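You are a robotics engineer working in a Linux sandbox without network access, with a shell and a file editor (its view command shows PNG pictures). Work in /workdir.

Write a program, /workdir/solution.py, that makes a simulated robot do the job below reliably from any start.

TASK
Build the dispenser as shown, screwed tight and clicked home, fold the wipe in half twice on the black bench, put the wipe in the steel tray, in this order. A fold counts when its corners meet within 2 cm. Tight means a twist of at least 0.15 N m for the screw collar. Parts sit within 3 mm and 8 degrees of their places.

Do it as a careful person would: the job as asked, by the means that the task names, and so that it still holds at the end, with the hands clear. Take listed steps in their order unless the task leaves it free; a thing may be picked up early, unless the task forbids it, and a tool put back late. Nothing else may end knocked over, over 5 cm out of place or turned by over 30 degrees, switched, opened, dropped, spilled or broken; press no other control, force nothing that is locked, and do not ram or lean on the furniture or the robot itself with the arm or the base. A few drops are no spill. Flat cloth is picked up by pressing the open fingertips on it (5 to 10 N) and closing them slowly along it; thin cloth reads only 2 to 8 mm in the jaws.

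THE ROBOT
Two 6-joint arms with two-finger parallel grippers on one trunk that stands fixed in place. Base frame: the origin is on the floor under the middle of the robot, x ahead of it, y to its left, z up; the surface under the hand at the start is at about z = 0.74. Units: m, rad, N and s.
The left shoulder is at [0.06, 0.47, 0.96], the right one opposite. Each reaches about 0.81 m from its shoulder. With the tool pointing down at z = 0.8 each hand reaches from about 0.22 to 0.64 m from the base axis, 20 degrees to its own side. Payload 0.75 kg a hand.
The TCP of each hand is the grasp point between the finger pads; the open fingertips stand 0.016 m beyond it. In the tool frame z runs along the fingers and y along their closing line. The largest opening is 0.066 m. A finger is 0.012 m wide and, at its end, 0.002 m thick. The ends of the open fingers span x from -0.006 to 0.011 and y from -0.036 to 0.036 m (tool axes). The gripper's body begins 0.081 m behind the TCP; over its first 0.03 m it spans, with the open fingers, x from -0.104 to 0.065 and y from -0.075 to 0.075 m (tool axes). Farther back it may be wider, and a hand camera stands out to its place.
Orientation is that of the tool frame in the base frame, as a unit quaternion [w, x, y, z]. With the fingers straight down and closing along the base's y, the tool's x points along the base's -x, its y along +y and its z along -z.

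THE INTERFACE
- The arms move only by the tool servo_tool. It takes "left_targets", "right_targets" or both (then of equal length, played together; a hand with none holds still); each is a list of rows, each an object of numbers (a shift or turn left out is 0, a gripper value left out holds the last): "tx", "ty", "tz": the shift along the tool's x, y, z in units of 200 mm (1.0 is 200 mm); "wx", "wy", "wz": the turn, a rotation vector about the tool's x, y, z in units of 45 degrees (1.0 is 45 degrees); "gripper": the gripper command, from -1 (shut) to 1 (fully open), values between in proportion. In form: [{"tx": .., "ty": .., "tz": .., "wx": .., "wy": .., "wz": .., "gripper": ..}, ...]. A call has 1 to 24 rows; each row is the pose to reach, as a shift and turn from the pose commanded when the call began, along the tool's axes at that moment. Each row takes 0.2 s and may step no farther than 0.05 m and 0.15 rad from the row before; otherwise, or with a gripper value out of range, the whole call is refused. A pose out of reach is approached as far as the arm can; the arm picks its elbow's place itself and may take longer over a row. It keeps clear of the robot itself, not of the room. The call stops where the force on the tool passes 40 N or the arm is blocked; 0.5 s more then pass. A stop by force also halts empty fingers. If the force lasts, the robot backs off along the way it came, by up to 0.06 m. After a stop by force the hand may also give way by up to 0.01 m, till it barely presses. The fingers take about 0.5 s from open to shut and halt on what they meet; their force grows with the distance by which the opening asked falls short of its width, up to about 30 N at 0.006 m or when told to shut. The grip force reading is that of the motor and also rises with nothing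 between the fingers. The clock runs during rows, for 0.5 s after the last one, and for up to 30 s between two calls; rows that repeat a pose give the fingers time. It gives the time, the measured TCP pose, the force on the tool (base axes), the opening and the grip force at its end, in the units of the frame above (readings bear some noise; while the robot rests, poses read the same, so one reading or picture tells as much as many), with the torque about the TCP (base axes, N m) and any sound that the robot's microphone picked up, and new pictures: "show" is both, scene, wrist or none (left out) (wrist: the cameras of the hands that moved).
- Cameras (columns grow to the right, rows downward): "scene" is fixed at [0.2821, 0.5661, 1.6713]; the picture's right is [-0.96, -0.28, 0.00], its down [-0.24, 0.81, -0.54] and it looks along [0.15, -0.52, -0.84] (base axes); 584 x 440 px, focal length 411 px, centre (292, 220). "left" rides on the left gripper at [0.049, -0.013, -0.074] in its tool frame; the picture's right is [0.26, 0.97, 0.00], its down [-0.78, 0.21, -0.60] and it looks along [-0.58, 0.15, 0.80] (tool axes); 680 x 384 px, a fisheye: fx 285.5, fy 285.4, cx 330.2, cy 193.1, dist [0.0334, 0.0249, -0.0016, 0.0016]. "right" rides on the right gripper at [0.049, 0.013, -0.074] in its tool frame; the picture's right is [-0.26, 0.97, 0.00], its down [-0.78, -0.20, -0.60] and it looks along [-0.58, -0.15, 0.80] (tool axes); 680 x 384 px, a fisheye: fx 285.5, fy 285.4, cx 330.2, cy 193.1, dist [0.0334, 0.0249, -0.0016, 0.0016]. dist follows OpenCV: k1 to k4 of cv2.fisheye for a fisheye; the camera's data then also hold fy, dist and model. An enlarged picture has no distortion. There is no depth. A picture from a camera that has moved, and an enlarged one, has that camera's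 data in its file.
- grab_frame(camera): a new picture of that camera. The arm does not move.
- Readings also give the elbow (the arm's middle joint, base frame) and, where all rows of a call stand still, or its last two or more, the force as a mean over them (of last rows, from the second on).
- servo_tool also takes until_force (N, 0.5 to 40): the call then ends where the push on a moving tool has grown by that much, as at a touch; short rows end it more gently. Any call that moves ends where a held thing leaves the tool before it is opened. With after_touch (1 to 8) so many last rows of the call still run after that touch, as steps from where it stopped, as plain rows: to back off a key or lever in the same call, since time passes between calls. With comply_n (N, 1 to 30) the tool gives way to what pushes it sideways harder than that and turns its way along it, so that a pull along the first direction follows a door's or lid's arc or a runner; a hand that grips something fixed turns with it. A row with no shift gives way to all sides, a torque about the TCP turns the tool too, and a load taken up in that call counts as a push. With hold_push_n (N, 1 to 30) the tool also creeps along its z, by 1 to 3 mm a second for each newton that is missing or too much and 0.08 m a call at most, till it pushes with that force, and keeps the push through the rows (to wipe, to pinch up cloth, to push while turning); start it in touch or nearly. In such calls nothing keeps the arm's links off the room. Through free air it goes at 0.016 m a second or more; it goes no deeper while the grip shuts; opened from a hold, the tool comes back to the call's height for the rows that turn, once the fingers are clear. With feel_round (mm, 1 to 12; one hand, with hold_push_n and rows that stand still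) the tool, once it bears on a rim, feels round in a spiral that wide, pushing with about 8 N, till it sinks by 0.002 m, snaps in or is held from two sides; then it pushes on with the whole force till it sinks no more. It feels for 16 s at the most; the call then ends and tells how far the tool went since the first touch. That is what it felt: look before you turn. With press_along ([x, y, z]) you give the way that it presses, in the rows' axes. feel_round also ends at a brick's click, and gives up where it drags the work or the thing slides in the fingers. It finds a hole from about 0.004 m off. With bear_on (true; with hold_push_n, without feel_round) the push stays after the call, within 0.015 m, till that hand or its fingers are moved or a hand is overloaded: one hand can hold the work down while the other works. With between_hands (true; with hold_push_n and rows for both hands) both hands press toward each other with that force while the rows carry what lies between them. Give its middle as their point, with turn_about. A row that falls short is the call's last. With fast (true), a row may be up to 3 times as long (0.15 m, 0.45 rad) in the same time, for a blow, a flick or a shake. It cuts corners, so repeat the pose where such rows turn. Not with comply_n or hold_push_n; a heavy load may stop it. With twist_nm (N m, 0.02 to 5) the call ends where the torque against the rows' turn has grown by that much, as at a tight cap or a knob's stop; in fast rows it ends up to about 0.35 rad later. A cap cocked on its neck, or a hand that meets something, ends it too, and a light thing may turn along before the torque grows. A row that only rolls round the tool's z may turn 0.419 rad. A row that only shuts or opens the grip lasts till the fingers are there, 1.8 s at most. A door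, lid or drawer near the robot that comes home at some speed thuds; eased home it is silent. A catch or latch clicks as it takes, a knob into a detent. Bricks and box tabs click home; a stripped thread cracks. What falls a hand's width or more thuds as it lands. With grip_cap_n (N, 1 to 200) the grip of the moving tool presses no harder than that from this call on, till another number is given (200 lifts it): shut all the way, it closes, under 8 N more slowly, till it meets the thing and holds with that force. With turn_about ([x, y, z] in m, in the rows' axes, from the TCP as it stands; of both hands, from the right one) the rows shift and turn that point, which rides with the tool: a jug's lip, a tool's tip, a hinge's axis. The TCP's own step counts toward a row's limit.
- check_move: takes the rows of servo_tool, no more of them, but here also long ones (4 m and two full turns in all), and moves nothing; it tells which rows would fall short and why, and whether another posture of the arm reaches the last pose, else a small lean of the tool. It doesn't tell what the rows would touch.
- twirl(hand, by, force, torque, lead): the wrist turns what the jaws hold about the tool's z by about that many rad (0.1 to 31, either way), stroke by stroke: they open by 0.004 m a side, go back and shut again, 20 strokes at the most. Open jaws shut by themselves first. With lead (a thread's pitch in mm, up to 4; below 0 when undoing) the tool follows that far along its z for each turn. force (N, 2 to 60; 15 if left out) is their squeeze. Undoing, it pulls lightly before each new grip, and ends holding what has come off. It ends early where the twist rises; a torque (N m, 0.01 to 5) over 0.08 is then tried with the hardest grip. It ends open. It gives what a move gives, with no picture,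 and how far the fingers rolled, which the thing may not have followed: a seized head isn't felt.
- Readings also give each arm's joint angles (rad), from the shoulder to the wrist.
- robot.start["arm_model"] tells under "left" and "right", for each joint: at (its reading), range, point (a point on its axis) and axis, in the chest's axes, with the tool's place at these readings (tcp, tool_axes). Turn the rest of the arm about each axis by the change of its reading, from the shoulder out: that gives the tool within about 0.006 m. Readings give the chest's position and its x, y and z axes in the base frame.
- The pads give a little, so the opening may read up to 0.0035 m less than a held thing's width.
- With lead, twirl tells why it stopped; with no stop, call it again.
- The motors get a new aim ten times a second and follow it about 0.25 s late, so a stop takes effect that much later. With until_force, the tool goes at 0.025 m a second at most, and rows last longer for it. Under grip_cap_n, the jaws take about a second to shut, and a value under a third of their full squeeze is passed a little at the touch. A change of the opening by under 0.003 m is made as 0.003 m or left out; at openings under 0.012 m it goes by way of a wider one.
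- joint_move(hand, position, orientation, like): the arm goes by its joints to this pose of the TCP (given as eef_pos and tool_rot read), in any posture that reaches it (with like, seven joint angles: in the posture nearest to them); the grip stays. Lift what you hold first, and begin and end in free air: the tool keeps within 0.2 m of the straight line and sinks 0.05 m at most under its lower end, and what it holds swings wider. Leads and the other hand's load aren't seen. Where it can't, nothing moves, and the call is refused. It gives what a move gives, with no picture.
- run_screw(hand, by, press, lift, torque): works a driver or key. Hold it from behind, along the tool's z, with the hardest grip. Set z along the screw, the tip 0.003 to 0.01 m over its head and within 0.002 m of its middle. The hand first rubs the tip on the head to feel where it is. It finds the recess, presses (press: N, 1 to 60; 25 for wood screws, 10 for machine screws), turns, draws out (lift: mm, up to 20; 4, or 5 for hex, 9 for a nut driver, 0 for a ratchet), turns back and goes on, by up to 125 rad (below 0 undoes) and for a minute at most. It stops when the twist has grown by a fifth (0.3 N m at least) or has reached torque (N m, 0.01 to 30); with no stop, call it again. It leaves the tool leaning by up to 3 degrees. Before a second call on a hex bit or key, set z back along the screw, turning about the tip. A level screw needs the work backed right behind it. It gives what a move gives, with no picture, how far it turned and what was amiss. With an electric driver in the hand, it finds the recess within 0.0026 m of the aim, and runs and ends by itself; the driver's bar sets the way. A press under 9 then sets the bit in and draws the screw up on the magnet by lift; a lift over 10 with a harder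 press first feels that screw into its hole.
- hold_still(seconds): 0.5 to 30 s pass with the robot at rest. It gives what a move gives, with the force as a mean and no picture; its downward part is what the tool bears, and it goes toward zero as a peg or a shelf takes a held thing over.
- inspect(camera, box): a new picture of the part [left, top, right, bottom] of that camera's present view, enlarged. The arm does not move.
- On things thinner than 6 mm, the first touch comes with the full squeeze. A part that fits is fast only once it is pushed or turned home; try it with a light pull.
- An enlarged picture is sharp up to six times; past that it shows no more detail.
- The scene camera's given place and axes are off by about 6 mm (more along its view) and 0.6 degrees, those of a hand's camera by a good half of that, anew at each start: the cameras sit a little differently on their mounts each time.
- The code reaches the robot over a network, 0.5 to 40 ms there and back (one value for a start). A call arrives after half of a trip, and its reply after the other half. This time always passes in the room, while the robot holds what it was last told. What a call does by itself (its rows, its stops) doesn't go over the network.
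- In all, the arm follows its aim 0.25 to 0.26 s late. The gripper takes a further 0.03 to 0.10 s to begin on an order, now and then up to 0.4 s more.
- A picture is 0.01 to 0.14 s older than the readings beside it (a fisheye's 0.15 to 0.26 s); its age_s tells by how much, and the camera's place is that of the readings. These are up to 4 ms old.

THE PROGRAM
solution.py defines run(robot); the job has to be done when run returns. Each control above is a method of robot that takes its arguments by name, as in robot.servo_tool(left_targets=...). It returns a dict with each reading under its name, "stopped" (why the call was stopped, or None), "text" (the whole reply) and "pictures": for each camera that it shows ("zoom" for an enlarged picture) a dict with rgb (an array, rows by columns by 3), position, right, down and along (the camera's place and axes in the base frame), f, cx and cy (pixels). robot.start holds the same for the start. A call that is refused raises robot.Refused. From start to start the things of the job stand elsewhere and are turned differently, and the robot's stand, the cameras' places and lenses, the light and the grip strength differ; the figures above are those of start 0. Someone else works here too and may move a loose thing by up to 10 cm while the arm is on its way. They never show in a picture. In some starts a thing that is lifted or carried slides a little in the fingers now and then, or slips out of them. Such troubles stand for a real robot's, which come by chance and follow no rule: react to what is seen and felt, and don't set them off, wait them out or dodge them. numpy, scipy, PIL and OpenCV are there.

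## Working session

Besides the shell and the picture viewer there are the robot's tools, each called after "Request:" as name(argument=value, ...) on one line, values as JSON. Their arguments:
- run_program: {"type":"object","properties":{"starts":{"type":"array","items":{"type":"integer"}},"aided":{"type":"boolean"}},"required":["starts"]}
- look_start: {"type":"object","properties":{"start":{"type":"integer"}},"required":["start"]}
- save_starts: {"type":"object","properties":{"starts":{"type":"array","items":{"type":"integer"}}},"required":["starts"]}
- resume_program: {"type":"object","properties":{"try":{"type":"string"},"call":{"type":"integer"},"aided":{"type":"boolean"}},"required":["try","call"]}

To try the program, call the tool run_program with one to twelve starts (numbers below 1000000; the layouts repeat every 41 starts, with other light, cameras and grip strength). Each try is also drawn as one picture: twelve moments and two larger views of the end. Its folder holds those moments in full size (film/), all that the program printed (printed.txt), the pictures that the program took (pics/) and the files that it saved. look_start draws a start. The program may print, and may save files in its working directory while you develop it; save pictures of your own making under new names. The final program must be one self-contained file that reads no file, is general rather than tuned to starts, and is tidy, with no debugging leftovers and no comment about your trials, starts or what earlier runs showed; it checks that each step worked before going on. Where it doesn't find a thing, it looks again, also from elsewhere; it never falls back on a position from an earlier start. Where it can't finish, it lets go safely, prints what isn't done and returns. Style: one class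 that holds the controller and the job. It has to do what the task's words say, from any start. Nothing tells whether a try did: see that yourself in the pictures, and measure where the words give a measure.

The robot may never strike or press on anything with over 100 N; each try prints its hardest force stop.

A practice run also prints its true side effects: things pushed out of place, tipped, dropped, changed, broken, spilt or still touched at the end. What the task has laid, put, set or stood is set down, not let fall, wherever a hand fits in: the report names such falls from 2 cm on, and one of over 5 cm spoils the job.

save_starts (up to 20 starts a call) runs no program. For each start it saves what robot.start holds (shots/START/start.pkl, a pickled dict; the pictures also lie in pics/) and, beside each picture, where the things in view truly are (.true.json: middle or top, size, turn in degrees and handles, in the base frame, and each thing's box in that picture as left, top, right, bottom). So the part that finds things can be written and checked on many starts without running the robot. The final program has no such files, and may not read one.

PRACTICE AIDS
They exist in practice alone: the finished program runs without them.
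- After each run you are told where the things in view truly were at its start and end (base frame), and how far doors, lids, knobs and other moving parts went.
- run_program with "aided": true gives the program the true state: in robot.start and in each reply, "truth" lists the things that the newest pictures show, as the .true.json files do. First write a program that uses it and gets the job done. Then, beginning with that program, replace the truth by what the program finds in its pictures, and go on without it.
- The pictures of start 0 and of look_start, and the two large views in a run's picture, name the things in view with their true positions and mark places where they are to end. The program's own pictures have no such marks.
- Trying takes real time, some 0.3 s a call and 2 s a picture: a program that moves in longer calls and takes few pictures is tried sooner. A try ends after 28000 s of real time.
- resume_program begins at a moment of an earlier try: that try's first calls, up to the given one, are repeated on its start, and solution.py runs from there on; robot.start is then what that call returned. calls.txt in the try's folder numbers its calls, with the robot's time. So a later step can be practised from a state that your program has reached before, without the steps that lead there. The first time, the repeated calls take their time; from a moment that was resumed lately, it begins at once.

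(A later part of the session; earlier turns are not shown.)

```bash
cd /workdir && cat src/70_wipe.py
```

```text
    # ------------------------------------------------------------------ seeing the wipe

    @staticmethod
    def paleness(view, colours):
        """How much brighter and bluer than the bench in a view these colours are: about 1 for the wipe."""
        pixels = view.rgb[::4, ::4].reshape(-1, 3)
        share = pixels[:, 1] / np.percentile(pixels[:, 1], 98)
        ratios = np.log((colours + 5) / (np.median(pixels[np.abs(share - 0.48) < 0.17], axis=0) + 5))
        red, green, blue = np.moveaxis(ratios, -1, 0)
        return np.maximum(green, 0.1 * green) + 1.4 * np.maximum(green + blue - 2 * red, 0)

    def cloth(self, views, centre, reach, cell):
        """Points of the largest pale patch on the bench within reach of a centre, and points seen to be bare."""
        counts = np.full(2, 4 * int(reach / cell / 2))
        origin = centre[:2] - (counts - 1) * cell / 2
        points = np.dstack([origin + np.moveaxis(np.indices(counts), 0, 2) * cell, np.full(counts, BENCH)])
        votes = 0
        for view in views:
            image, weight = self.chart(view, origin, cell, counts, BENCH + 0.003)
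            votes += weight * np.sign(self.paleness(view, cv2.GaussianBlur(image, (0, 0), 0.8)) - 0.5)
        free = (self.room_at(points) > 0) & (np.abs(apply(inverse(self.places['tray'].pose), points)).max(2) > 0.112)
        patches, _ = ndimage.label(ndimage.binary_opening((votes > 0) & free))
        return points[patches == np.bincount(patches.ravel(), minlength=2)[1:].argmax() + 1], points[votes < 0]

    def find_wipe(self):
        """Look down on the wipe and renew the places of its corners."""
        arm, centre = self.right, self.wipe.mean(0)
        way = azimuth(centre - arm.shoulder)
        spot = arm.shoulder + heading(way) * np.clip(norm((centre - arm.shoulder)[:2]) - 0.12, 0.3, 0.45)
        self.park(self.left)
        views = self.tour(arm, [(*spot[:2], 0.97, way + yaw, lean, way) for yaw, lean in ((0.6, 0), (0, -0.35), (-0.6, 0))])
        points, _ = self.cloth(views, centre, 0.32, 0.002)
        self.show_cloth('wipe', views, centre, 0.32, 0.002, points)  # dev
        first = self.bisector(self.corner(self.wipe, 0, 1)) + np.pi
        first += wrap(np.radians(cv2.minAreaRect(points[:, :2].astype(np.float32))[2] + 45) - first, np.pi / 2)
        step = -np.sign(np.linalg.det(self.corner(self.wipe, 0, 1))) * np.pi / 2
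        self.wipe = np.array([self.apex(points, heading(first + i * step)) for i in range(4)])

    @staticmethod
    def apex(points, outward):
        """Where the two edges meet that bound the points at a right-angled corner."""
        sides = [heading(azimuth(outward) + way * np.pi / 4) for way in (-1, 1)]
        near = points[points @ outward > (points @ outward).max() - 0.018]
        return Z * BENCH + sum(side * np.percentile(near @ side, 99) for side in sides)

    def find_corner(self, arm, corner, reach):
        """How far from its supposed place the hand's camera shows a corner of the wipe, or None if it doesn't."""
        view, point = self.look(arm), corner[:3, 3]
        points, bare = self.cloth([view], point, reach + 0.025, 0.001)
        self.show_cloth('corner', [view], point, reach + 0.025, 0.001, points)  # dev
        if len(points) < 300:
            return None
        apex = self.apex(points, -heading(self.bisector(corner)))
        return apex - point if np.sum(norm(bare - apex) < 0.015) > 300 and norm(apex - point) < reach else None

    # ------------------------------------------------------------------ planning for the wipe

    @staticmethod
    def corner(outline, index, other):
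        """The frame of a corner of an outline: its y runs along the edge to the other corner, its x along the second."""
        edges = unit(outline[[(2 * index - other) % 4, other % 4]] - outline[index])
        return pose(outline[index], np.vstack([edges, Z]).T)

    @staticmethod
    def crease(outline):
        """The frame at the middle of the side between an outline's last two corners; its x points inward."""
        along = unit(outline[3] - outline[2])
        inward = np.cross(along, Z) * np.sign(np.cross(along, Z) @ (outline[0] - outline[2]))
        return pose(outline[2:].mean(0), turn(Z * azimuth(inward)))

    @staticmethod
    def bisector(corner):
        return azimuth(corner[:, 0] + corner[:, 1])

    @staticmethod
    def tiptoe(point, yaw, leans):
        """Tool poses with the fingertips at a point; a lean is a level vector, as long as the fingers lean that way."""
        T = np.zeros((*np.shape(leans)[:-1], 4, 4)) + np.eye(4)
        T[..., :3, :3] = Rotation.from_rotvec(np.cross(leans, Z)).as_matrix() @ downward(yaw)
        return shifted(T, point - T[..., :3, :3] @ TIP + Z * 0.005 * np.abs(T[..., 2, :1]))

    def map_room(self):
        """Note for each cell over the bench how far it is from the nearest thing."""
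        tops, rim = np.full(MAP_SIZE[:2], -1), apply(self.places['tray'].pose, resample(FORMS['tray'].lines[0], CELL)[0])
        cells = np.clip(np.round((np.vstack([self.obstacles('tray'), rim]) - MAP_ORIGIN) / CELL).astype(int), 0, MAP_SIZE - 1)
        np.maximum.at(tops, tuple(cells[:, :2].T), cells[:, 2])
        self.room = ndimage.distance_transform_edt(ndimage.grey_closing(tops, 5)[..., None] < np.arange(MAP_SIZE[2])) * CELL

    def room_at(self, points):
        cells = np.clip(((points - MAP_ORIGIN) / CELL + 0.5).astype(int), 0, MAP_SIZE - 1)
        return self.room[cells[..., 0], cells[..., 1], cells[..., 2]]

    def stance(self, arm, corner, gap, spots, yaw, leans, costs, opening=0.02):
        """The cheapest of these leans with which the fingertips can stand at spots in a corner's frame.

        The hand keeps within gap of the corner on the side of the other hand.
        """
        probes = HAND_PROBES[:, :3] + np.outer(HAND_PROBES[:, 4], Y * opening)
        for point in apply(corner, spots):
            T = self.tiptoe(point, yaw, leans)
            q, strain = self.joints(arm, T), self.strain(arm, T)
            costs = costs + strain ** 2 + 100 * (strain > 0.95) * strain + 100 * (np.abs(q[:, 5] - q[:, 0] + yaw) > np.pi)
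            chosen = costs < costs.min() + 50
            T, q, leans, costs = T[chosen], q[chosen], leans[chosen], costs[chosen]
            hand = probes @ T[:, :3, :3].transpose(0, 2, 1) + T[:, None, :3, 3]
            pitch = q[:, 1:3].sum(1, keepdims=True)
            forearm = (T[:, :3, 3] - arm.lengths[2] * T[:, :3, 2]
                       - np.arange(0, 0.25, 0.04)[:, None, None] * (heading(q[:, 0]) * np.sin(pitch) + Z * np.cos(pitch)))
            room = np.minimum((self.room_at(hand) - HAND_PROBES[:, 3]).min(1), self.room_at(forearm).min(0) - 0.05)
            room = np.minimum(room, gap - ((hand - corner[:3, 3]) @ corner[:3, 1]).max(1))
            floor = (hand[..., 2] - HAND_PROBES[:, 3]).min(1) - BENCH + 0.012
            lack = np.maximum(0, -np.minimum(room, floor))
            costs = costs + 0.5 * np.exp(-np.maximum(room, 0) / 0.01) + 100 * (lack > 0) + 1e4 * lack
        best = costs.argmin()
        return Record(arm=arm, point=apply(corner, spots[0]), yaw=yaw, lean=leans[best], cost=costs[best])

    def pinching(self, route):
        """The stance for pinching the wipe at the start of a route, with both fingertips down."""
        source, style, options = route.source, route.style, []
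        spots, wanted = np.add(style.bite, [(0, 0, 0), style.slide]), source[:3, :3] @ style.lean
        for skew in (-0.2, 0, 0.2):
            leans = np.outer(np.arange(-20, 21) * 0.05, heading(route.yaw + skew))
            options.append(self.stance(route.arm, source, style.gap, spots, route.yaw + skew, leans,
                                       style.care * norm(leans - wanted) ** 2 + 12 * skew ** 2, style.opening))
        return min(options, key=lambda option: option.cost)

    def passing(self, route, stop):
        """The stance at a stop of a hand's route."""
        target, (*spot, swivel, along, across, care) = route.target, stop
        yaw = route.yaw + route.turn + swivel * np.sign(np.linalg.det(target))
        leans = (LEANS + [along, across, 0]) @ target[:3, :3].T
        stance = self.stance(route.arm, target, route.style.gap, [spot], yaw, leans, care * norm(LEANS) ** 2)
        return self.displaced(stance, target[:3, 0] * route.style.drift * (stance.lean @ target[:3, 0]))

    def watching(self, route, stop):
        """A stance at this stop from which the hand's camera shows the bench round the route's target."""
        here, options = self.tool(route.arm), []
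        view, spots = self.imagine(route.arm, here), apply(route.target, lathe((0, 15), (0, 40))[::6])
        for change in np.mgrid[-2:3, -1:2, -1:2].reshape(3, -1).T * 0.3:
            stance = self.passing(route, np.add(stop, [0, 0, 0, *change, 0]))
            seen = self.in_sight(view, apply(here @ inverse(self.tiptoe(stance.point, stance.yaw, stance.lean)), spots))
            stance.cost += change @ change + 5 * np.mean(~seen)
            options.append(stance)
        return min(options, key=lambda option: option.cost)

    def plan_route(self, arm, source, target, style, limit):
        """How a hand, either way round, can bring a part of the wipe from source to target at a cost under the limit."""
        best, way = Record(cost=np.inf), azimuth(source[:3, 3] - arm.shoulder)
        for yaw in way + wrap(azimuth(source[:3, :3] @ style.facing) - way + np.array([0, np.pi])):
            route = Record(arm=arm, source=source, target=target, style=style, yaw=yaw, cost=0,
                           turn=wrap(azimuth(target[:, 1]) - azimuth(source[:, 1])))
            ends = [stops[-1] for stops, _, _ in style.legs]
            for stop in (ends[-1], None, *ends[:-1][:2]):
                if route.cost < min(limit, best.cost):
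                    route.cost += (self.passing(route, stop) if stop else self.pinching(route)).cost
            if route.cost < min(limit, best.cost):
                best = route
        return best

    def plan_routes(self, before, after, sources, targets, style, limit):
        """How both hands can bring two corners of one outline to two corners of another."""
        plan = Record(cost=0, routes=[])
        for arm, way in zip(self.arms, (1, -1)):
            plan.routes.append(self.plan_route(arm, self.corner(before, *sources[::way]), self.corner(after, *targets[::way]),
                                               style, limit - plan.cost))
            plan.cost += plan.routes[-1].cost
        return plan

    def spare_room(self, outline):
        """How far the wipe would lie from the things on the bench and from its front edge."""
        rim = resample(outline, 0.015)[0]
        return min(self.room_at(rim).min(), outline[:, 0].min() - self.places['nest'].pose[0, 3] + NEST_SETBACK)

    def plan_laying(self, outline, limit=100):
        """How to draw the folded wipe by its closed corner over the rim of the tray and into its middle."""
        best, tray, source = Record(cost=np.inf), self.places['tray'].pose, self.corner(outline, 2, 3)
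        for way in np.pi / 2 + wrap(azimuth(tray[:, 0]), np.pi / 2) + np.array([-0.6, 0.6]):
            change = wrap(way - self.bisector(source))
            target = pose(tray[:3, 3] - heading(way) * 0.105, turn(Z * change) @ source[:3, :3])
            tail = apply(source, (0.07, 0.07, 0)) - target[:3, 3]
            cost = 2 * change ** 2 + 30 * np.cross(tail, heading(way))[2] ** 2
            route = self.plan_route(self.right, source, target, TRAY_LAYING, min(limit, best.cost) - cost)
            if route.cost < np.inf:
                best = Record(cost=cost + route.cost, routes=[route], result=apply(target @ inverse(source), outline))
        return best

    def plan_second_fold(self, outline, limit=100):
        """How to turn one end of the halved wipe over onto the other; corners 0 and 1 are those of its open side."""
        best = Record(cost=np.inf)
        for end in ([0, 3], [1, 2]):
            sources = sorted(end, key=lambda i: -outline[i, 1])
            targets = [i ^ 1 for i in sources]
            after = outline + unit(outline[sources[0]] - outline[targets[0]]) * SECOND_FOLD.haul
            after[sources] = (after[sources] + after[targets]) / 2
            room = self.spare_room(after)
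            if room > 0.008:
                result = after[sorted(targets) + end[::-1]]
                cost = 0.02 / room + self.plan_laying(result + self.crease(result)[:3, 0] * 0.025, limit).cost
                plan = self.plan_routes(outline, after, sources, targets, SECOND_FOLD, min(limit, best.cost) - cost)
                if plan.cost < np.inf:
                    best = Record(cost=plan.cost + cost, routes=plan.routes, result=result)
        return best

    def plan_first_fold(self, outline):
        """How to lift the open wipe by one side, lay half of it down and bring that side back onto the other."""
        best, places = Record(cost=100), []
        for x, y, yaw in np.mgrid[0.22:0.62:0.02, -0.24:0.2:0.02, -np.pi:np.pi:np.pi / 12].reshape(3, -1).T:
            after = apply(pose((x, y, BENCH), turn(Z * yaw)), HALVED)
            room = self.spare_room(after)
            if room > 0.015:
                places.append((0.04 / room, after))
        for cost, after in sorted(places, key=lambda place: norm(place[1].mean(0)[:2] - [0.45, 0]))[:500]:
            cost += self.plan_second_fold(after, best.cost - cost).cost
            for i in range(4):
                sources, targets = ([i, (i + 1) % 4], [0, 1]) if outline[i, 1] > outline[(i + 1) % 4, 1] else ([(i + 1) % 4, i], [1, 0])
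                change = wrap(azimuth(after[1] - after[0]) - azimuth(outline[(i + 1) % 4] - outline[i]))
                if abs(change) < 2.0 and cost < best.cost:
                    plan = self.plan_routes(outline, after, sources, targets, FIRST_FOLD, best.cost - cost)
                    if plan.cost + cost < best.cost:
                        best = Record(cost=plan.cost + cost, routes=plan.routes, result=after)
        return best

    # ------------------------------------------------------------------ handling the wipe

    @staticmethod
    def displaced(stance, shift):
        return Record(**{**vars(stance), 'point': stance.point + shift})

    def touch_down(self, arm, goal):
        """Set the open fingertips on the bench and bear on them."""
        self.move(arm, shifted(goal, Z * 0.012), speed=0.01, relax=True)
        self.settle(arm, shifted(goal, Z * 0.012), TIP, 0.0015)
        self.move(arm, shifted(goal, -Z * 0.001), speed=0.005, free=False, steady=True)
        for _ in range(4):
            before = self.tool(arm)
            self.press(arm, TIP, 4)
            self.note('touch', arm.name, offset(goal, before, TIP)[:3], offset(goal, self.tool(arm), TIP)[:3], 'roll', self.tool(arm)[2, 1], arm.force)  # dev
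            if offset(before, self.tool(arm), TIP)[2] > -0.0012:
                break

    def gather(self, routes):
        """Shut the jaws slowly along the bench, giving way inward as the corners rise between them."""
        starts = [self.tool(route.arm) for route in routes]
        for _ in range(4):
            widths, moves = np.r_[np.arange(0, max(route.arm.width for route in routes), 0.005)[::-1], 0, 0], []
            for route, start in zip(routes, starts):
                arm, slide = route.arm, route.source[:3, :3] @ route.style.slide
                openings = np.minimum(widths, arm.width)
                path = [self.joints(arm, shifted(start, slide * (1 - opening / route.style.opening))) for opening in openings]
                moves.append((arm, path + self.loading(arm, TIP, 3), openings))
            if not self.drive(moves, free=False, steady=True, grip_cap_n=200)['stopped']:
                break

    def posture(self, stance):
        return self.joints(stance.arm, self.tiptoe(stance.point, stance.yaw, stance.lean))

    def carry(self, stops, speed=0.016):
        """Move the hands together through the stops, each a list of stances; the fingertips go straight."""
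        arms, postures, rows = [stance.arm for stance in stops[0]], np.array([list(map(self.posture, stop)) for stop in stops]), []
        for before, after in zip(postures, postures[1:]):
            ends = [(self.tool(arm, a), self.tool(arm, b)) for arm, a, b in zip(arms, before, after)]
            for share in self.eased(max(max(norm(offset(A, B, TIP)[:3]) / speed, angle_between(A, B) / max(0.08, 2.4 * speed)) for A, B in ends)):
                poses = map(self.tool, arms, before + share * (after - before))
                rows.append([self.joints(arm, shifted(T, apply(A + share * (B - A) - T, TIP))) for arm, T, (A, B) in zip(arms, poses, ends)])
        paths = np.swapaxes(rows, 0, 1)
        for _ in range(4):
            if not self.drive([(arm, path, None) for arm, path in zip(arms, paths)], free=False)['stopped']:
                return
            paths = paths[:, sum(norm(path - arm.q) for arm, path in zip(arms, paths)).argmin():]
        raise Mishap('a hand is blocked')

    def follow(self, routes, stops, speed, watch):
        """Move the hands on through these stops of their routes; with watch their cameras end on the targets."""
        stances = [[(self.watching if watch and stop is stops[-1] else self.passing)(route, stop) for route in routes] for stop in stops]
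        self.note('stances', *[[(round(s.cost, 1), round(np.degrees(s.yaw)), *(np.linalg.solve(r.target[:3, :3], s.lean)[:2] * 100).round().astype(int).tolist()) for r, s in zip(routes, both)] for both in stances])  # dev
        self.carry([[route.stance for route in routes]] + stances, speed)
        for route, stance in zip(routes, stances[-1]):
            route.stance = stance

    def straddle(self, route):
        """Set a hand's fingertips on either side of what it is to pinch."""
        arm, stance = route.arm, self.pinching(route)
        self.travel(arm, self.tiptoe(stance.point + Z * 0.035, stance.yaw, stance.lean), route.style.opening)
        miss = self.find_corner(arm, route.source, 0.04)
        if miss is not None:
            route.source = shifted(route.source, miss)
        stance = route.stance = self.pinching(route)
        self.note('stance', arm.name, stance.point, 'yaw', np.degrees(stance.yaw), 'lean', stance.lean @ heading(self.bisector(route.source)), 'cost', stance.cost, 'seen', miss)  # dev
        self.touch_down(arm, self.tiptoe(stance.point, stance.yaw, stance.lean))

    def pinch(self, routes):
        """Take hold of the wipe where the routes begin and lift it a little."""
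        for _ in range(4):
            for route in routes:
                self.straddle(route)
            self.probe('wipe', 'set')  # dev
            self.gather(routes)
            self.probe('wipe', 'shut')  # dev
            down = [self.displaced(route.stance, apply(self.tool(route.arm), TIP) - route.stance.point) for route in routes]
            for route, stance in zip(routes, down):
                route.stance = self.displaced(stance, route.source[:3, :3] @ [0.005, 0, 0.035])
            self.carry([down, [route.stance for route in routes]], 0.012)
            for route in routes:
                self.anchor(route.arm)
            self.probe('wipe', 'held')  # dev
            routes = [route for route in routes if not 0.0006 < route.arm.width < 0.012]
            if not routes:
                return
        raise Mishap("the wipe can't be pinched")

    def release(self, routes):
        """Open the jaws no more than the cloth needs and draw the fingers out of it."""
        self.call('servo_tool', **{route.arm.name + '_targets': [{'gripper': self.grip_value(route.style.slack)}] * 3 for route in routes})
        self.carry([[route.stance for route in routes],
                    [self.displaced(route.stance, Z * 0.015 - self.tool(route.arm)[:3, 2] * 0.035) for route in routes]], 0.01)
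        self.probe('wipe', 'laid', [routes[0].arm])  # dev

    def aim_at_corners(self, routes, reach):
        """Look where the corners lie that the held ones are to meet."""
        misses = np.array([self.seen(route, self.find_corner(route.arm, route.target, reach)) for route in routes])
        along = unit(sum(route.target[:3, 0] for route in routes))
        ahead = np.outer(misses @ along, along)
        for route, shift in zip(routes, ahead + (misses - ahead).mean(0)):
            route.target = shifted(route.target, shift)

    def bring(self, plan):
        """Pinch the wipe, follow the planned routes and let go."""
        routes = plan.routes
        self.routes = routes  # dev
        self.pinch(routes)
        for stops, speed, reach in routes[0].style.legs:
            self.follow(routes, stops, speed, reach > 0)
            self.probe('wipe', 'leg')  # dev
            if reach:
                self.aim_at_corners(routes, reach)
        for stance in (route.stance for route in routes):
            self.settle(stance.arm, self.tiptoe(stance.point, stance.yaw, stance.lean), TIP, 0.002)
        self.probe('wipe', 'down')  # dev
        self.release(routes)

    def plan_smoothing(self, corner, across):
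        """The best stance of either hand for walking along a side of the folded wipe to a corner."""
        spots, options = [(x, across, 0) for x in (0.09, 0.02)], []
        for arm in self.arms:
            way = azimuth(corner[:3, 3] - arm.shoulder)
            for yaw in way + wrap(azimuth(corner[:, 1]) - way + np.array([0, np.pi])):
                leans = np.outer(np.arange(-20, 21) * 0.05, heading(yaw))
                options.append(self.stance(arm, corner, np.inf, spots, yaw, leans, norm(leans) ** 2, 0.058))
        return min(options, key=lambda option: option.cost)

    def smooth(self, corner, across, roll=0.06):
        """Walk the fingertips from the crease to a corner: the rear one pins the wipe while the other strokes ahead."""
        stance, ahead = self.plan_smoothing(corner, across), -corner[:3, 0]
        arm, openings = stance.arm, np.linspace(0.013, 0.063, 10)
        start = self.tiptoe(stance.point, stance.yaw, stance.lean)
        self.note('smooth', arm.name, stance.cost, stance.lean)  # dev
        self.travel(arm, shifted(start, Z * 0.04), openings[0])
        self.touch_down(arm, shifted(start, Z * 0.003))
        rear = stance.point - ahead * openings[0] / 2
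        for step in range(3):
            way = 1 - 2 * (step % 2)
            pin = rear + ahead * (step // 2 * np.ptp(openings) + step % 2 * openings[-1])
            pin[2] = BENCH + offset(start, self.tool(arm), TIP)[2] - abs(self.tool(arm)[2, 1]) * arm.width / 2 - 0.001
            widths = np.pad(openings[::way], 1, 'edge')
            path = [self.joints(arm, turned(shifted(start, pin - stance.point + ahead * way * width / 2), np.cross(ahead, Z) * way * roll, pin))
                    for width in widths]
            self.drive([(arm, path + self.loading(arm, TIP, 3), widths)], free=False)
            T = self.tool(arm)  # dev
            self.note('walk', step, *sorted([apply(inverse(corner) @ T, TIP + Y * s * arm.width / 2) for s in (1, -1)], key=lambda p: -p[0]), arm.force)  # dev
        self.rise(arm, 0.04)

    def peering(self, corner, arms):
        """The best stance for looking at a corner from outside, where the edges of its layers show."""
        options, inward = [], self.bisector(corner)
        for arm in arms:
            way = azimuth(corner[:3, 3] - arm.shoulder)
            for skew in (-0.5, 0, 0.5):
                costs = 4 * norm(LEANS - 0.3 * heading(inward)) ** 2 + 2 * skew ** 2
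                options.append(self.stance(arm, corner, np.inf, [(-0.015, -0.015, 0.035)], way + wrap(inward + skew - way), LEANS, costs, OPENING))
        return min(options, key=lambda option: option.cost)

    def astride(self, corner, pin, spot):
        """The best stance of either hand with a fingertip on each of two spots in a corner's frame."""
        line, options = corner[:3, :3] @ (spot - pin), []
        for arm in self.arms:
            way = azimuth(corner[:3, 3] - arm.shoulder)
            for yaw in way + wrap(azimuth(line) - way + np.array([-0.5, 0.5]) * np.pi):
                leans = np.outer(np.arange(-20, 21) * 0.05, heading(yaw))
                options.append(self.stance(arm, corner, np.inf, [(pin + spot) / 2], yaw, leans, norm(leans) ** 2, norm(line)))
        return min(options, key=lambda option: option.cost)

    def stroke(self, corner, pin, start, end, hover=0.0):
        """Pin the wipe with one fingertip while the other slides from start to end, all given in a corner's frame."""
        pin, start, end = (np.r_[spot[:2], 0] for spot in (pin, start, end))
        stance = self.astride(corner, pin, max(start, end, key=lambda spot: norm(spot - pin)))
        arm, lean, poses = stance.arm, stance.lean @ heading(stance.yaw), []
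        spots = np.linspace(start, end, int(norm(end - start) / 0.005) + 2)
        for spot in spots:
            line = corner[:3, :3] @ (spot - pin)
            yaw = stance.yaw + wrap(azimuth(line) + np.pi / 2 - stance.yaw, np.pi)
            point = apply(corner, (pin + spot) / 2) + heading(yaw) * np.clip(lean / 30, -0.005, 0.005)
            poses.append(turned(self.tiptoe(point, yaw, heading(yaw) * lean), np.cross(unit(line), Z) * hover, apply(corner, pin)))
        widths = np.clip(norm(spots - pin) - 0.002, 0.013, OPENING)
        self.note('stroke', arm.name, stance.cost, lean, pin[:2], start[:2], end[:2])  # dev
        self.make_way(arm, corner)
        self.travel(arm, shifted(poses[0], Z * 0.035), widths[0])
        self.touch_down(arm, shifted(poses[0], Z * 0.002))
        self.probe('wipe', 'touch', [arm])  # dev
        shift = offset(poses[0], self.tool(arm), TIP)[:3] - Z * 0.0005
        path = [self.joints(arm, shifted(T, shift)) for T in poses + poses[-1:]]
        self.drive([(arm, path + self.loading(arm, TIP, 3), np.r_[widths, widths[-1]])], free=False, steady=True)
        self.note('stroked', *[apply(inverse(corner) @ self.tool(arm), TIP + Y * s * (arm.width / 2 + 0.001)) for s in (1, -1)], arm.force)  # dev
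        self.probe('wipe', 'slid', [arm])  # dev
        self.move(arm, shifted(self.tool(arm), Z * 0.03), speed=0.008, free=False, steady=True)

    def make_way(self, arm, corner):
        """Take the other hand away if it is near a corner where this one is to work."""
        other = self.arms[arm is self.left]
        if norm(self.tool(other)[:3, 3] - corner[:3, 3]) < 0.27:
            self.park(other)

    def show_cloth(self, *words): pass  # dev
```

```bash
cd /workdir && cat src/06_parts.py src/10_class.py src/20_arm.py
```

```text
def square(z, half):
    return ring(z, 0, (half, half), count=4)


def labels(half_width, distance, heights):
    """Outlines of the bands of a label on each of four walls."""
    return [np.array([[distance, -half_width, low], [distance, half_width, low], [distance, half_width, high],
                      [distance, -half_width, high]]) / 1000 @ turn(Z * wall * np.pi / 2).T
            for wall in range(4) for low, high in zip(heights, heights[1:])]


FORMS = {
    'bottle': shape([np.vstack([lathe((0, 1.9), (2, 3.85), (67.3, 3.85), (69.3, 2.35), half=(22.2, 22.2)),
                                ring(72, 15.1)]), lathe((72, 15.1), (85, 15.2), (85.9, 14.7))],
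                    [ring(85.9, 9)] + labels(20.1, 26.15, (27.6, 53.3, 59.8)), middle=43, hue=(34, 14), sides=4,
                    marks=[(square(62, 27), 1)], blur=4),
    'pump': shape([lathe((-72.4, 2.8), (-30.2, 2.8)), lathe((-30.2, 2.8), (-24.1, 7.6), (0, 7.6)),
                   lathe((0, 14.5), (2.1, 14.5)), lathe((2.1, 6.2), (33.2, 6.2), (33.7, 5.7)),
                   lathe((33.7, 3.2), (40, 3.2), (40.5, 2.7))], middle=-16, sides=1,
                  rest=pose(Z * 0.0143, turn(Y * np.radians(80.9))),
                  marks=[(ring(7, 0, (21, 2.8), (-50, 0), 4), 1), (ring(13, 0, (13, 7.6), (-14, 0), 4), 1),
                         (ring(13, 0, (2, 14), (1, 0), 4), 1), (ring(18, 0, (16, 4), (20, 0), 4), 1)]),
    'stem': shape([lathe((33.7, 3.2), (39.3, 3.2), (40.5, 2))], [ring(40.5, 2), ring(39.3, 3.2), ring(33.7, 5.45)],
                  middle=36),
    'collar': shape([lathe((0, 20.9), (10.8, 20.9), (13.1, 20.6), (13.8, 20.3))], [ring(13.7, 20.4), ring(13.8, 7.35)],
                    middle=7, hue=(0, 16), marks=[(ring(10, 21), 1)], blur=3),
    'sleeve': shape([lathe((0, 10.5), (0.6, 11.15), (24.5, 11.15), (25.1, 10.55))],
                    [ring(25.1, 10.55), ring(25.1, 7.4), ring(24.5, 6.8)], [ring(0.6, 6.8)], mouth=(0.0245, 0.0065),
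                    middle=12.5, hue=(152, 25), marks=[(ring(16, 12), 1)], blur=3),
    'dish': shape([lathe((0, 7), (8.5, 22.8), (20, 23.55))],
                  [ring(20, 23.55), ring(20, 22.2)], [ring(13.5, 17)], mouth=(0.02, 0.0217), middle=14,
                  marks=[(ring(20, 23.5), 1)]),
    'cover': shape([lathe((0, 27.2), (12.2, 27.2), (13.95, 26.45), (14.7, 24.7))], middle=7.5, hue=(214, 20),
                   marks=[(ring(10, 27.5), 1)], blur=3),
    'nest': shape([block((-32, 32), (-46.2, 46.2), (0, 1.6)), block((-32.1, 32.1), (-32.1, 32.1), (1.6, 21.5))],
                  [square(21.5, 32.1), square(21.5, 28)], middle=15, sides=2,
                  marks=[(square(21.5, 32), 1), (ring(1.6, 0, (32, 46), count=4), 1)]),
    'stand': shape([lathe((0, 28), (4.8, 28)), lathe((4.8, 14), (78.9, 14))],
                   [ring(4.8, 28), ring(78.9, 14), ring(78.9, 9.1)], middle=40,
                   marks=[(ring(4.8, 28), 1), (ring(78.9, 14), 1), (ring(78.9, 9.1), -1)]),
    'tray': shape([lathe((0, 6), (22, 10), half=(100, 100))], [ring(22, 10, (100, 100))], middle=11, sides=4,
                  marks=[(ring(22, 10, (100, 100)), 1)], blur=4),
    'leaflet': shape([np.vstack([block((-96, 96), (-210, 210), (0,)), block((-2, 2), (-210, 210), (265,))])],
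                     middle=100, sides=2, marks=[(ring(0, 0, (96, 210), count=4), 1)], blur=5),
    'wipe': shape([block((-152, 152), (-152, 152), (0, 1))], hue=(195, 30), sides=4, marks=[(square(1, 152), 1)],
                  blur=12),
    'corner': shape([], [np.array([[0, 0, 1], [22, 0, 1], [0, 0, 1], [0, 22, 1]]) / 1000], middle=1, sides=1,
                    marks=[(np.array([[0, 0, 1], [30, 0, 1], [0, 30, 1]]) / 1000, 1.6)], blur=1.5),
}

# The hand in its tool frame; the finger is the one on the side of +y, with the jaws shut.
FINGER = [np.vstack([block((-1, 9), (0, 2), (16,)), block((-27, 20), (6, 25), (-50,))]),
          block((-28, 28), (6, 27), (-78, -47))]
PALM = [block((-22, 22), (-78, 78), (-108, -75)), block((15, 66), (-26, 26), (-97, -68)),
        block((-117, -20), (-27, 27), (-142, -94)), block((-42, 42), (-42, 42), (-250, -85))]
PAD = np.array([0.0035, 0, 0.012])       # middle of the gripping ends of the fingers
HUB = np.array([0, 0, 0.012])            # the point between them that stays put when the wrist rolls
TIP = np.array([0.004, 0, FINGERTIP])    # middle of the fingertips
FINGER_FACES, PALM_FACES = [faces(body) for body in FINGER], [faces(body) for body in PALM]
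FINGER_SKIN, PALM_SKIN = [np.vstack([surface_points(body, 0.014) for body in bodies]) for bodies in (FINGER, PALM)]
ROBOT_STAND = surface_points(block((120, 185), (-620, 620), (740, 835)), 0.02)

# Where a part may be gripped: height on its axis and width there. It is fitted with the first of these grips.
GRIPS = {'bottle': [(0.078, 0.029)], 'pump': [(0.019, 0.012), (-0.014, 0.0145), (-0.040, 0.005)],
         'collar': [(0.007, 0.040)], 'sleeve': [(0.014, 0.021)], 'dish': [(0.014, 0.046)], 'cover': [(0.007, 0.053)]}

# The dispenser from the bottom up. A part is aimed at onto, to within play, and ends seat above that one's origin. So
# far above the seat it clears the work (clear) and may catch on an edge (rim). A push fit is pressed at its floor.
STEPS = {
    'bottle': Record(onto='nest', play=0.003, seat=0.004, clear=0.0175, rim=0.0175, floor=None),
    'pump': Record(onto='bottle', play=0.006, seat=0.086, clear=0.0725, rim=0.0725, floor=None),
    'collar': Record(onto='stem', play=0.0018, seat=-0.003, clear=0.0435, rim=0.025, floor=None),
    'sleeve': Record(onto='stem', play=0.0016, seat=0.005, clear=0.0355, rim=0.0287, floor=None),
    'dish': Record(onto='stem', play=0.0015, seat=0.0337, clear=0.0068, rim=0.0068, floor=0.0135),
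    'cover': Record(onto='dish', play=0.002, seat=0.0137, clear=0.0063, rim=0.0063, floor=0.0147),
}
AWKWARD = 5.0                   # a part whose grasp costs more than this is first moved to a better spot
LEAD = 0.003 / (2 * np.pi)      # how far the collar sinks for each radian
COLLAR_HOME = -0.009            # its height over the pump's origin when it is right down
NEST_SETBACK = 0.207            # how far behind the bench's front edge the nest is bolted down
SIDE = 0.303                    # of the open wipe
HALVED = np.array([[0, 1, 0], [0, -1, 0], [1, -1, 0], [1, 1, 0]]) * [0.145, SIDE / 2, 0]
LEANS = np.array([(x, y, 0) for x in np.arange(-8, 9) * 0.15 for y in np.arange(-8, 9) * 0.15 if np.hypot(x, y) < 1.25])
CELL = 0.005                    # of the map of the room over the bench
MAP_ORIGIN, MAP_SIZE = np.array([0.05, -0.65, BENCH]), np.array([180, 260, 70])
# Points on the hand, the room that each needs, and how far it moves along y as the jaws open.
HAND_PROBES = np.array([(*point, 0.018, 0) for body in PALM for point in surface_points(body, 0.026)]
                       + [(*point * [1, side, 1], 0.004, side / 2) for body in FINGER for point in surface_points(body, 0.02)
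                          for side in (1, -1)])

# How a hand handles a part of the wipe. Each leg of its way has stops, a speed and how far round its target it then looks.
# A stop is given from that target: the fingertips' place (along the wipe's side, across toward the other hand, up), their
# swivel, their lean (along, across) and how much that lean matters.
FIRST_FOLD = Record(
    gap=SIDE / 2, facing=(1, 1, 0), opening=0.052, bite=(0.011, 0.011, 0), slide=(0.011, 0.011, 0), lean=(0, 0, 0), care=2,
    slack=0.02, drift=0.016,
    legs=[([(-0.038, 0.015, 0.325, 0.8, 0, 0, 1)], 0.02, 0), ([(0.152, 0.015, 0.125, 0.8, 0, 0, 1)], 0.044, 0),
          ([(0.12, 0.015, 0.1, 0.6, 0, 0, 1), (0.078, 0.015, 0.066, 0.4, 0, 0, 1)], 0.02, 0.045),
          ([(0.042, 0.016, 0.046, 0.1, 0, 0, 1), (0.013, 0.014, 0.02, 0, 0, 0, 2)], 0.012, 0)])
SECOND_FOLD = Record(
    gap=0.0725, facing=(1, 1, 0), opening=OPENING, bite=(0.01, 0.01, 0), slide=(0.012, 0.012, 0), lean=(0.6, 0.6, 0), care=3,
    haul=0.09, slack=0.024, drift=-0.012,
    legs=[([(0.28, 0.016, 0.045, 0, 0, 0.6, 2)], 0.02, 0),
          ([(0.215, 0.016, 0.08, 0.15, 0, 0.7, 2), (0.152, 0.016, 0.085, 0.35, 0.2, 0.7, 2)], 0.02, 0.06),
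          ([(0.098, 0.016, 0.07, 0.55, 0.4, 0.7, 1)], 0.02, 0.03),
          ([(0.062, 0.016, 0.042, 0.65, 0.55, 0.6, 1), (0.037, 0.016, 0.02, 0.7, 0.6, 0.6, 3)], 0.012, 0)])
TRAY_LAYING = Record(
    gap=np.inf, facing=(1, 1, 0), opening=OPENING, bite=(0.012, 0.012, 0), slide=(0.01, 0.01, 0), lean=(0, 0, 0), care=2,
    slack=0.024, drift=0,
    legs=[([(0.19, 0.19, 0.045, 0, 0, 0, 1)], 0.014, 0),
          ([(0.11, 0.11, 0.045, 0, 0, 0, 1), (0.05, 0.05, 0.03, 0, 0, 0, 1), (0.015, 0.015, 0.014, 0, 0, 0, 2)], 0.014, 0)])


# What may be wrong with an arm's readings, as standard deviations: joint zeros, place of the shoulder,
# place and turn of the camera on the hand.
ARM_ERRORS = np.array([0.012, 0.008, 0.008, 0.05, 0.04, 0.055] + [0.007] * 3 + [0.004] * 3 + [0.006] * 3)
STIFFNESS = np.array([43, 265, 227, 10, 37, 10.4])     # of the joints, N m per rad


class Unfinished(Exception):
    """A step of the job can't be done."""


class Mishap(Exception):
    """Something has gone wrong that another attempt may put right."""


class DispenserJob:
    """The controller and the job."""

    def __init__(self, robot):
        self.robot = robot
        self.left, self.right = self.arms = [self.describe_arm(name) for name in ('left', 'right')]
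        self.places = {}        # where each thing that isn't in a hand stands
        self.sightings = []     # what the cameras have seen of these places
        self.missing = {}       # where things that have gone astray were last
        self.built = []         # the parts that are in their places
        self.ground = None      # outline of the part of the bench where they stood
        self.sounds = ''        # what the microphone has picked up during the present step

    @staticmethod
    def given_pose(picture):
        axes = np.array([picture['right'], picture['down'], picture['along']]).T
        return pose(picture['position'], Rotation.from_matrix(axes).as_matrix())

    # ------------------------------------------------------------------ kinematics

    def describe_arm(self, name):
        """Geometry, friction estimate and calibration of one arm."""
        start = self.robot.start
        model = start['arm_model'][name]
        used = [0, 1, 3, 4, 5, 6]
        at = np.array(model['at'])[used]
        axes = np.array(model['axis'])[used]
        _, shoulder, elbow, _, wrist, _ = np.array(model['point'])[used]
        upper, fore, hand = elbow - shoulder, wrist - elbow, np.array(model['tcp']) - wrist
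        arm = Record(
            name=name, shoulder=shoulder + start['chest position'], lengths=norm([upper, fore, hand]),
            crook=np.arctan2(upper[:2] @ unit((wrist - shoulder)[:2]), upper[2]) - at[1],
            signs=np.sign([axes[0, 2], 1, 1, axes[3] @ fore, 1, axes[5] @ hand]),
            limits=np.array(model['range'])[used],
            sag=np.array([0, -0.009, -0.004, 0, 0, 0]),                     # middle of each joint's dead band
            play=np.array([0.0065, 0.012, 0.009, 0.003, 0.0025, 0.0055]),   # half of its width
            unsure=False,                                                   # the robot has changed its own aim
            errors=np.zeros(len(ARM_ERRORS)), held=None, rested=True,
            balance=self.white_balance(start['pictures'][name]['rgb']))
        self.note_readings(arm, start)
        arm.command = arm.q + arm.sag
        arm.mount = inverse(self.forward(arm, arm.q)) @ self.given_pose(start['pictures'][name])
        arm.lens = self.make_view(arm, start['pictures'][name])
        return arm

    @staticmethod
    def forward(arm, q):
        """Tool pose at these joint angles."""
        upper, fore, hand = arm.lengths
        a, b = q[1] + arm.crook, q[1] + q[2]
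        waist = turn(Z * q[0])
        R = waist @ turn(Y * b) @ turn(Z * q[3]) @ turn(Y * q[4]) @ turn(Z * q[5])
        wrist = waist @ [upper * np.sin(a) + fore * np.sin(b), 0, upper * np.cos(a) + fore * np.cos(b)]
        return pose(arm.shoulder + wrist + hand * R[:, 2], R)

    @staticmethod
    def backward(arm, T):
        """Joint angles (elbow up, wrist bent down) for tool poses; the arm is stretched if they are too far."""
        upper, fore, hand = arm.lengths
        wrist = T[..., :3, 3] - hand * T[..., :3, 2] - arm.shoulder
        reach = np.minimum(norm(wrist), upper + fore - 1e-6)
        waist, zenith = azimuth(wrist), np.arctan2(norm(wrist[..., :2]), wrist[..., 2])
        a = zenith - np.arccos((upper ** 2 + reach ** 2 - fore ** 2) / (2 * upper * reach))
        b = zenith + np.arccos((fore ** 2 + reach ** 2 - upper ** 2) / (2 * fore * reach))
        c, s = np.cos(waist), np.sin(waist)
        axes = [[c * np.cos(b), s * np.cos(b), -np.sin(b)], [-s, c, 0 * b], [c * np.sin(b), s * np.sin(b), np.cos(b)]]
        W = np.einsum('ij...,...jk->ik...', axes, T[..., :3, :3])
        return np.array([waist, a - arm.crook, b - a + arm.crook, np.arctan2(W[1, 2], W[0, 2]),
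                         np.arccos(np.clip(W[2, 2], -1, 1)), np.arctan2(W[2, 1], -W[2, 0])]).T

    def tool(self, arm, q=None, errors=None):
        """Where the tool truly is at these (or the present) joint readings."""
        q = arm.q if q is None else q
        errors = arm.errors if errors is None else errors
        return shifted(self.forward(arm, q + errors[:6]), errors[6:9])

    def joints(self, arm, T):
        """The joint readings at which the tool truly has this pose."""
        return self.backward(arm, shifted(T, -arm.errors[6:9])) - arm.errors[:6]

    def strain(self, arm, T):
        """How awkward poses are for the arm: 0 is easy, 1 or more is not to be used."""
        q = self.joints(arm, T)
        bend = q[..., 2] - arm.crook
        room = np.minimum(q - arm.limits[:, 0], arm.limits[:, 1] - q)[..., [0, 1, 3, 4, 5]].min(-1)
        return np.max([(0.85 - bend) / 0.4, (bend - 2.2) / 0.35, (0.7 - q[..., 4]) / 0.52, (0.4 - room) / 0.33], 0, initial=0)

    # ------------------------------------------------------------------ motion

    def note_readings(self, arm, reply):
        w, x, y, z = reply[arm.name + '_tool_rot']
        arm.q = self.backward(arm, pose(reply[arm.name + '_eef_pos'], Rotation.from_quat([x, y, z, w]).as_matrix()))
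        arm.posture = list(reply[arm.name + '_joint angles'])
        arm.width = reply[arm.name + '_grip_width']
        arm.force = np.array(reply.get(arm.name + '_mean force', reply[arm.name + '_contact_force']))
        arm.torque = np.array(reply[arm.name + '_ft_torque'])

    def call(self, control, **arguments):
        """Use one of the robot's controls and note what it reads afterwards."""
        reply = getattr(self.robot, control)(**arguments)
        self.sounds += str(reply.get('heard') or '')
        for arm in self.arms:
            self.note_readings(arm, reply)
        return reply

    def drive(self, moves, free=True, relax=False, steady=False, **options):
        """Play joint paths of equal length, given as (arm, joint rows, openings or None).

        Each joint is aimed past its target by its dead band; with steady, the way of the whole path counts for
        that. In free air what is left over teaches the band. With relax the aim ends in the middle of the band,
        where the joint doesn't creep.
        """
        plans, pushes = [], []
        for arm, path, openings in moves:
            way = np.vstack([arm.q, path])
            index, span = np.arange(1, len(way)), len(way) if steady else 2
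            ahead = way[np.minimum(index + span, len(path))] - way[np.maximum(index - span - 1, 0)]
            push = np.clip(ahead / 0.0015, -1, 1) ** 3
            aims = way[1:] + arm.sag + arm.play * push
            plans.append((arm, np.vstack([aims, aims[-1], way[-1] + arm.sag]) if relax else aims, openings))
            pushes.append(push[-1])
        reply = self.play(plans, **options)
        for (arm, path, _), push in zip(moves, pushes):
            if free and not arm.unsure:
                miss = np.clip(path[-1] - arm.q, -0.015, 0.015) * (np.abs(push) > 0.9)
                arm.sag += miss * [0.4, 0.4, 0.4, 0.3, 0.2, 0.3]
                arm.play = np.clip(arm.play + 0.08 * miss * push, 0.001, 0.02)
        return reply

    def play(self, plans, **options):
        """Send the motors these aims, given as (arm, joint rows, openings or None); steps that are too long are split."""
        arms, aims, done = [arm for arm, _, _ in plans], np.stack([aims for _, aims, _ in plans], axis=1), 0
        while done < len(aims):
            origins, rows = [inverse(self.forward(arm, arm.command)) for arm in arms], np.zeros((len(arms), 6))
            targets = {arm.name + '_targets': [] for arm in arms}
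            for _ in range(24):
                commands, before = np.array([arm.command for arm in arms]), rows
                for share in 0.5 ** np.arange(12):
                    between = commands + share * (aims[done] - commands)
                    rows = np.array([offset(pose(), origin @ self.forward(arm, q)) for arm, origin, q in zip(arms, origins, between)])
                    if np.all(norm((rows - before).reshape(-1, 2, 3)) < (0.0495, 0.148)):
                        break
                for (arm, _, openings), arm.command, row in zip(plans, between, rows / np.repeat([0.2, np.pi / 4], 3)):
                    grip = {} if openings is None else {'gripper': self.grip_value(np.take(openings, done, mode='clip'))}
                    targets[arm.name + '_targets'].append(dict(zip(ROW_KEYS, row.tolist()), **grip))
                done += share == 1
                if done == len(aims):
                    break
            reply = self.call('servo_tool', **targets, **options)
            for arm in arms:
                arm.rested = False
                if reply['stopped'] or 'out of reach' in reply['text']:
                    arm.command, arm.unsure = arm.q + arm.sag, True
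            if reply['stopped']:
                break
        for arm in arms:
            self.check_grip(arm, reply)
        return reply

    @staticmethod
    def grip_value(opening):
        return float(np.clip(2 * opening / OPENING - 1, -1, 1))

    def anchor(self, arm):
        """In free air, give the motors an aim that is known again."""
        if arm.unsure:
            aim = arm.q + arm.sag
            T = self.forward(arm, aim)
            x, y, z, w = Rotation.from_matrix(T[:3, :3]).as_quat().tolist()
            self.call('joint_move', hand=arm.name, position=T[:3, 3].tolist(), orientation=[w, x, y, z], like=arm.posture)
            self.note('anchor', aim - arm.sag - arm.q)  # dev
            arm.command, arm.unsure, arm.rested = aim, False, False

    def line(self, arm, goal, start=None, speed=0.034, rows=None):
        """Joint rows along the straight line to a pose, easing off at the end; speed is the longest step."""
        start = self.tool(arm) if start is None else start
        first, last = self.joints(arm, start), self.joints(arm, goal)

        def between(s):
            return pose(start[:3, 3] + s * (goal - start)[:3, 3], self.tool(arm, first + s * (last - first))[:3, :3])

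        shares = np.linspace(0, 1, 13)
        poses = [between(s) for s in shares]
        effort = np.cumsum([0] + [max(norm((b - a)[:3, 3]) / speed, angle_between(a, b) / 0.105, 1e-6)
                                  for a, b in zip(poses, poses[1:])])
        steps = self.eased(rows or effort[-1]) * effort[-1]
        return np.array([self.joints(arm, between(s)) for s in np.interp(steps, effort, shares)])

    @staticmethod
    def eased(length):
        """Fractions of a way that is so many full steps long, with short first and last steps."""
        steps = np.r_[0.6, np.ones(max(0, int(np.ceil(length - 1.4)))), 0.6, 0.2]
        return np.cumsum(steps) / steps.sum()

    def move(self, arm, goal, opening=None, speed=0.034, **options):
        return self.drive([(arm, self.line(arm, goal, speed=speed), opening)], **options)

    def nudge(self, arm, point, shift):
        """Shift a point of the tool a little by three joints alone; friction keeps the others just where they are."""
        here, joints = self.tool(arm), np.eye(6)[[1, 3, 4]]
        effect = np.array([offset(here, self.tool(arm, arm.q + 1e-3 * joint), point)[:3] for joint in joints]) * 1e3
        change = np.linalg.solve(effect @ effect.T + 4e-4 * np.eye(3), effect @ shift) @ joints
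        shares = np.linspace(0, 1, int(norm(shift) / 0.003) + 2)[1:]
        return self.drive([(arm, arm.q + np.outer(shares, change), None)], free=False, relax=True, steady=True)

    @staticmethod
    def slant(arm, point):
        """The way that a point goes, for each unit of depth, when the shoulder alone lowers it."""
        lever = point - arm.shoulder
        return heading(azimuth(lever)) * lever[2] / norm(lever[:2]) - Z

    def settle(self, arm, goal, point, tolerance):
        """Bring a point of the tool, which is near its place, right there."""
        slant = self.slant(arm, apply(goal, point))
        for _ in range(7):
            miss = offset(self.tool(arm), goal, point)[:3]
            aside = miss + slant * miss[2]
            self.note('settle', aside[:2], miss[2] * 1000)  # dev
            if norm(aside) < tolerance and abs(miss[2]) < 0.0018:
                break
            if norm(aside) < 0.0035:
                self.nudge(arm, point, miss if abs(miss[2]) > 0.0012 else aside)
            else:
                self.move(arm, goal, speed=0.015, relax=True)

    def jaws(self, arm, opening, **options):
        """Open or shut the jaws where the hand stands."""
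        rows = [{'gripper': self.grip_value(opening)}] * 2
        return self.call('servo_tool', **{arm.name + '_targets': rows}, **options)

    def loading(self, arm, point, force=0.0, twist=0.0):
        """How far to aim each joint ahead for a point of the tool to bear straight down and to twist clockwise."""
        here = self.tool(arm)
        effect = np.array([offset(here, self.tool(arm, arm.q - nudge), point) for nudge in 1e-4 * np.eye(6)]) * 1e4
        return (force * effect[:, 2] + twist * effect[:, 5]) / STIFFNESS

    def press(self, arm, point, force, twist=0.0):
        """Load what the tool touches or holds."""
        shares = np.r_[np.linspace(0, 1, int(force / 3) + 2)[1:], 1]
        path = arm.q + np.outer(shares, self.loading(arm, point, force, twist))
        return self.drive([(arm, path, None)], free=False, steady=True)

    def ease(self, arm):
        """Let the arm stand without pushing."""
        return self.drive([(arm, [arm.q], None)], free=False)
```

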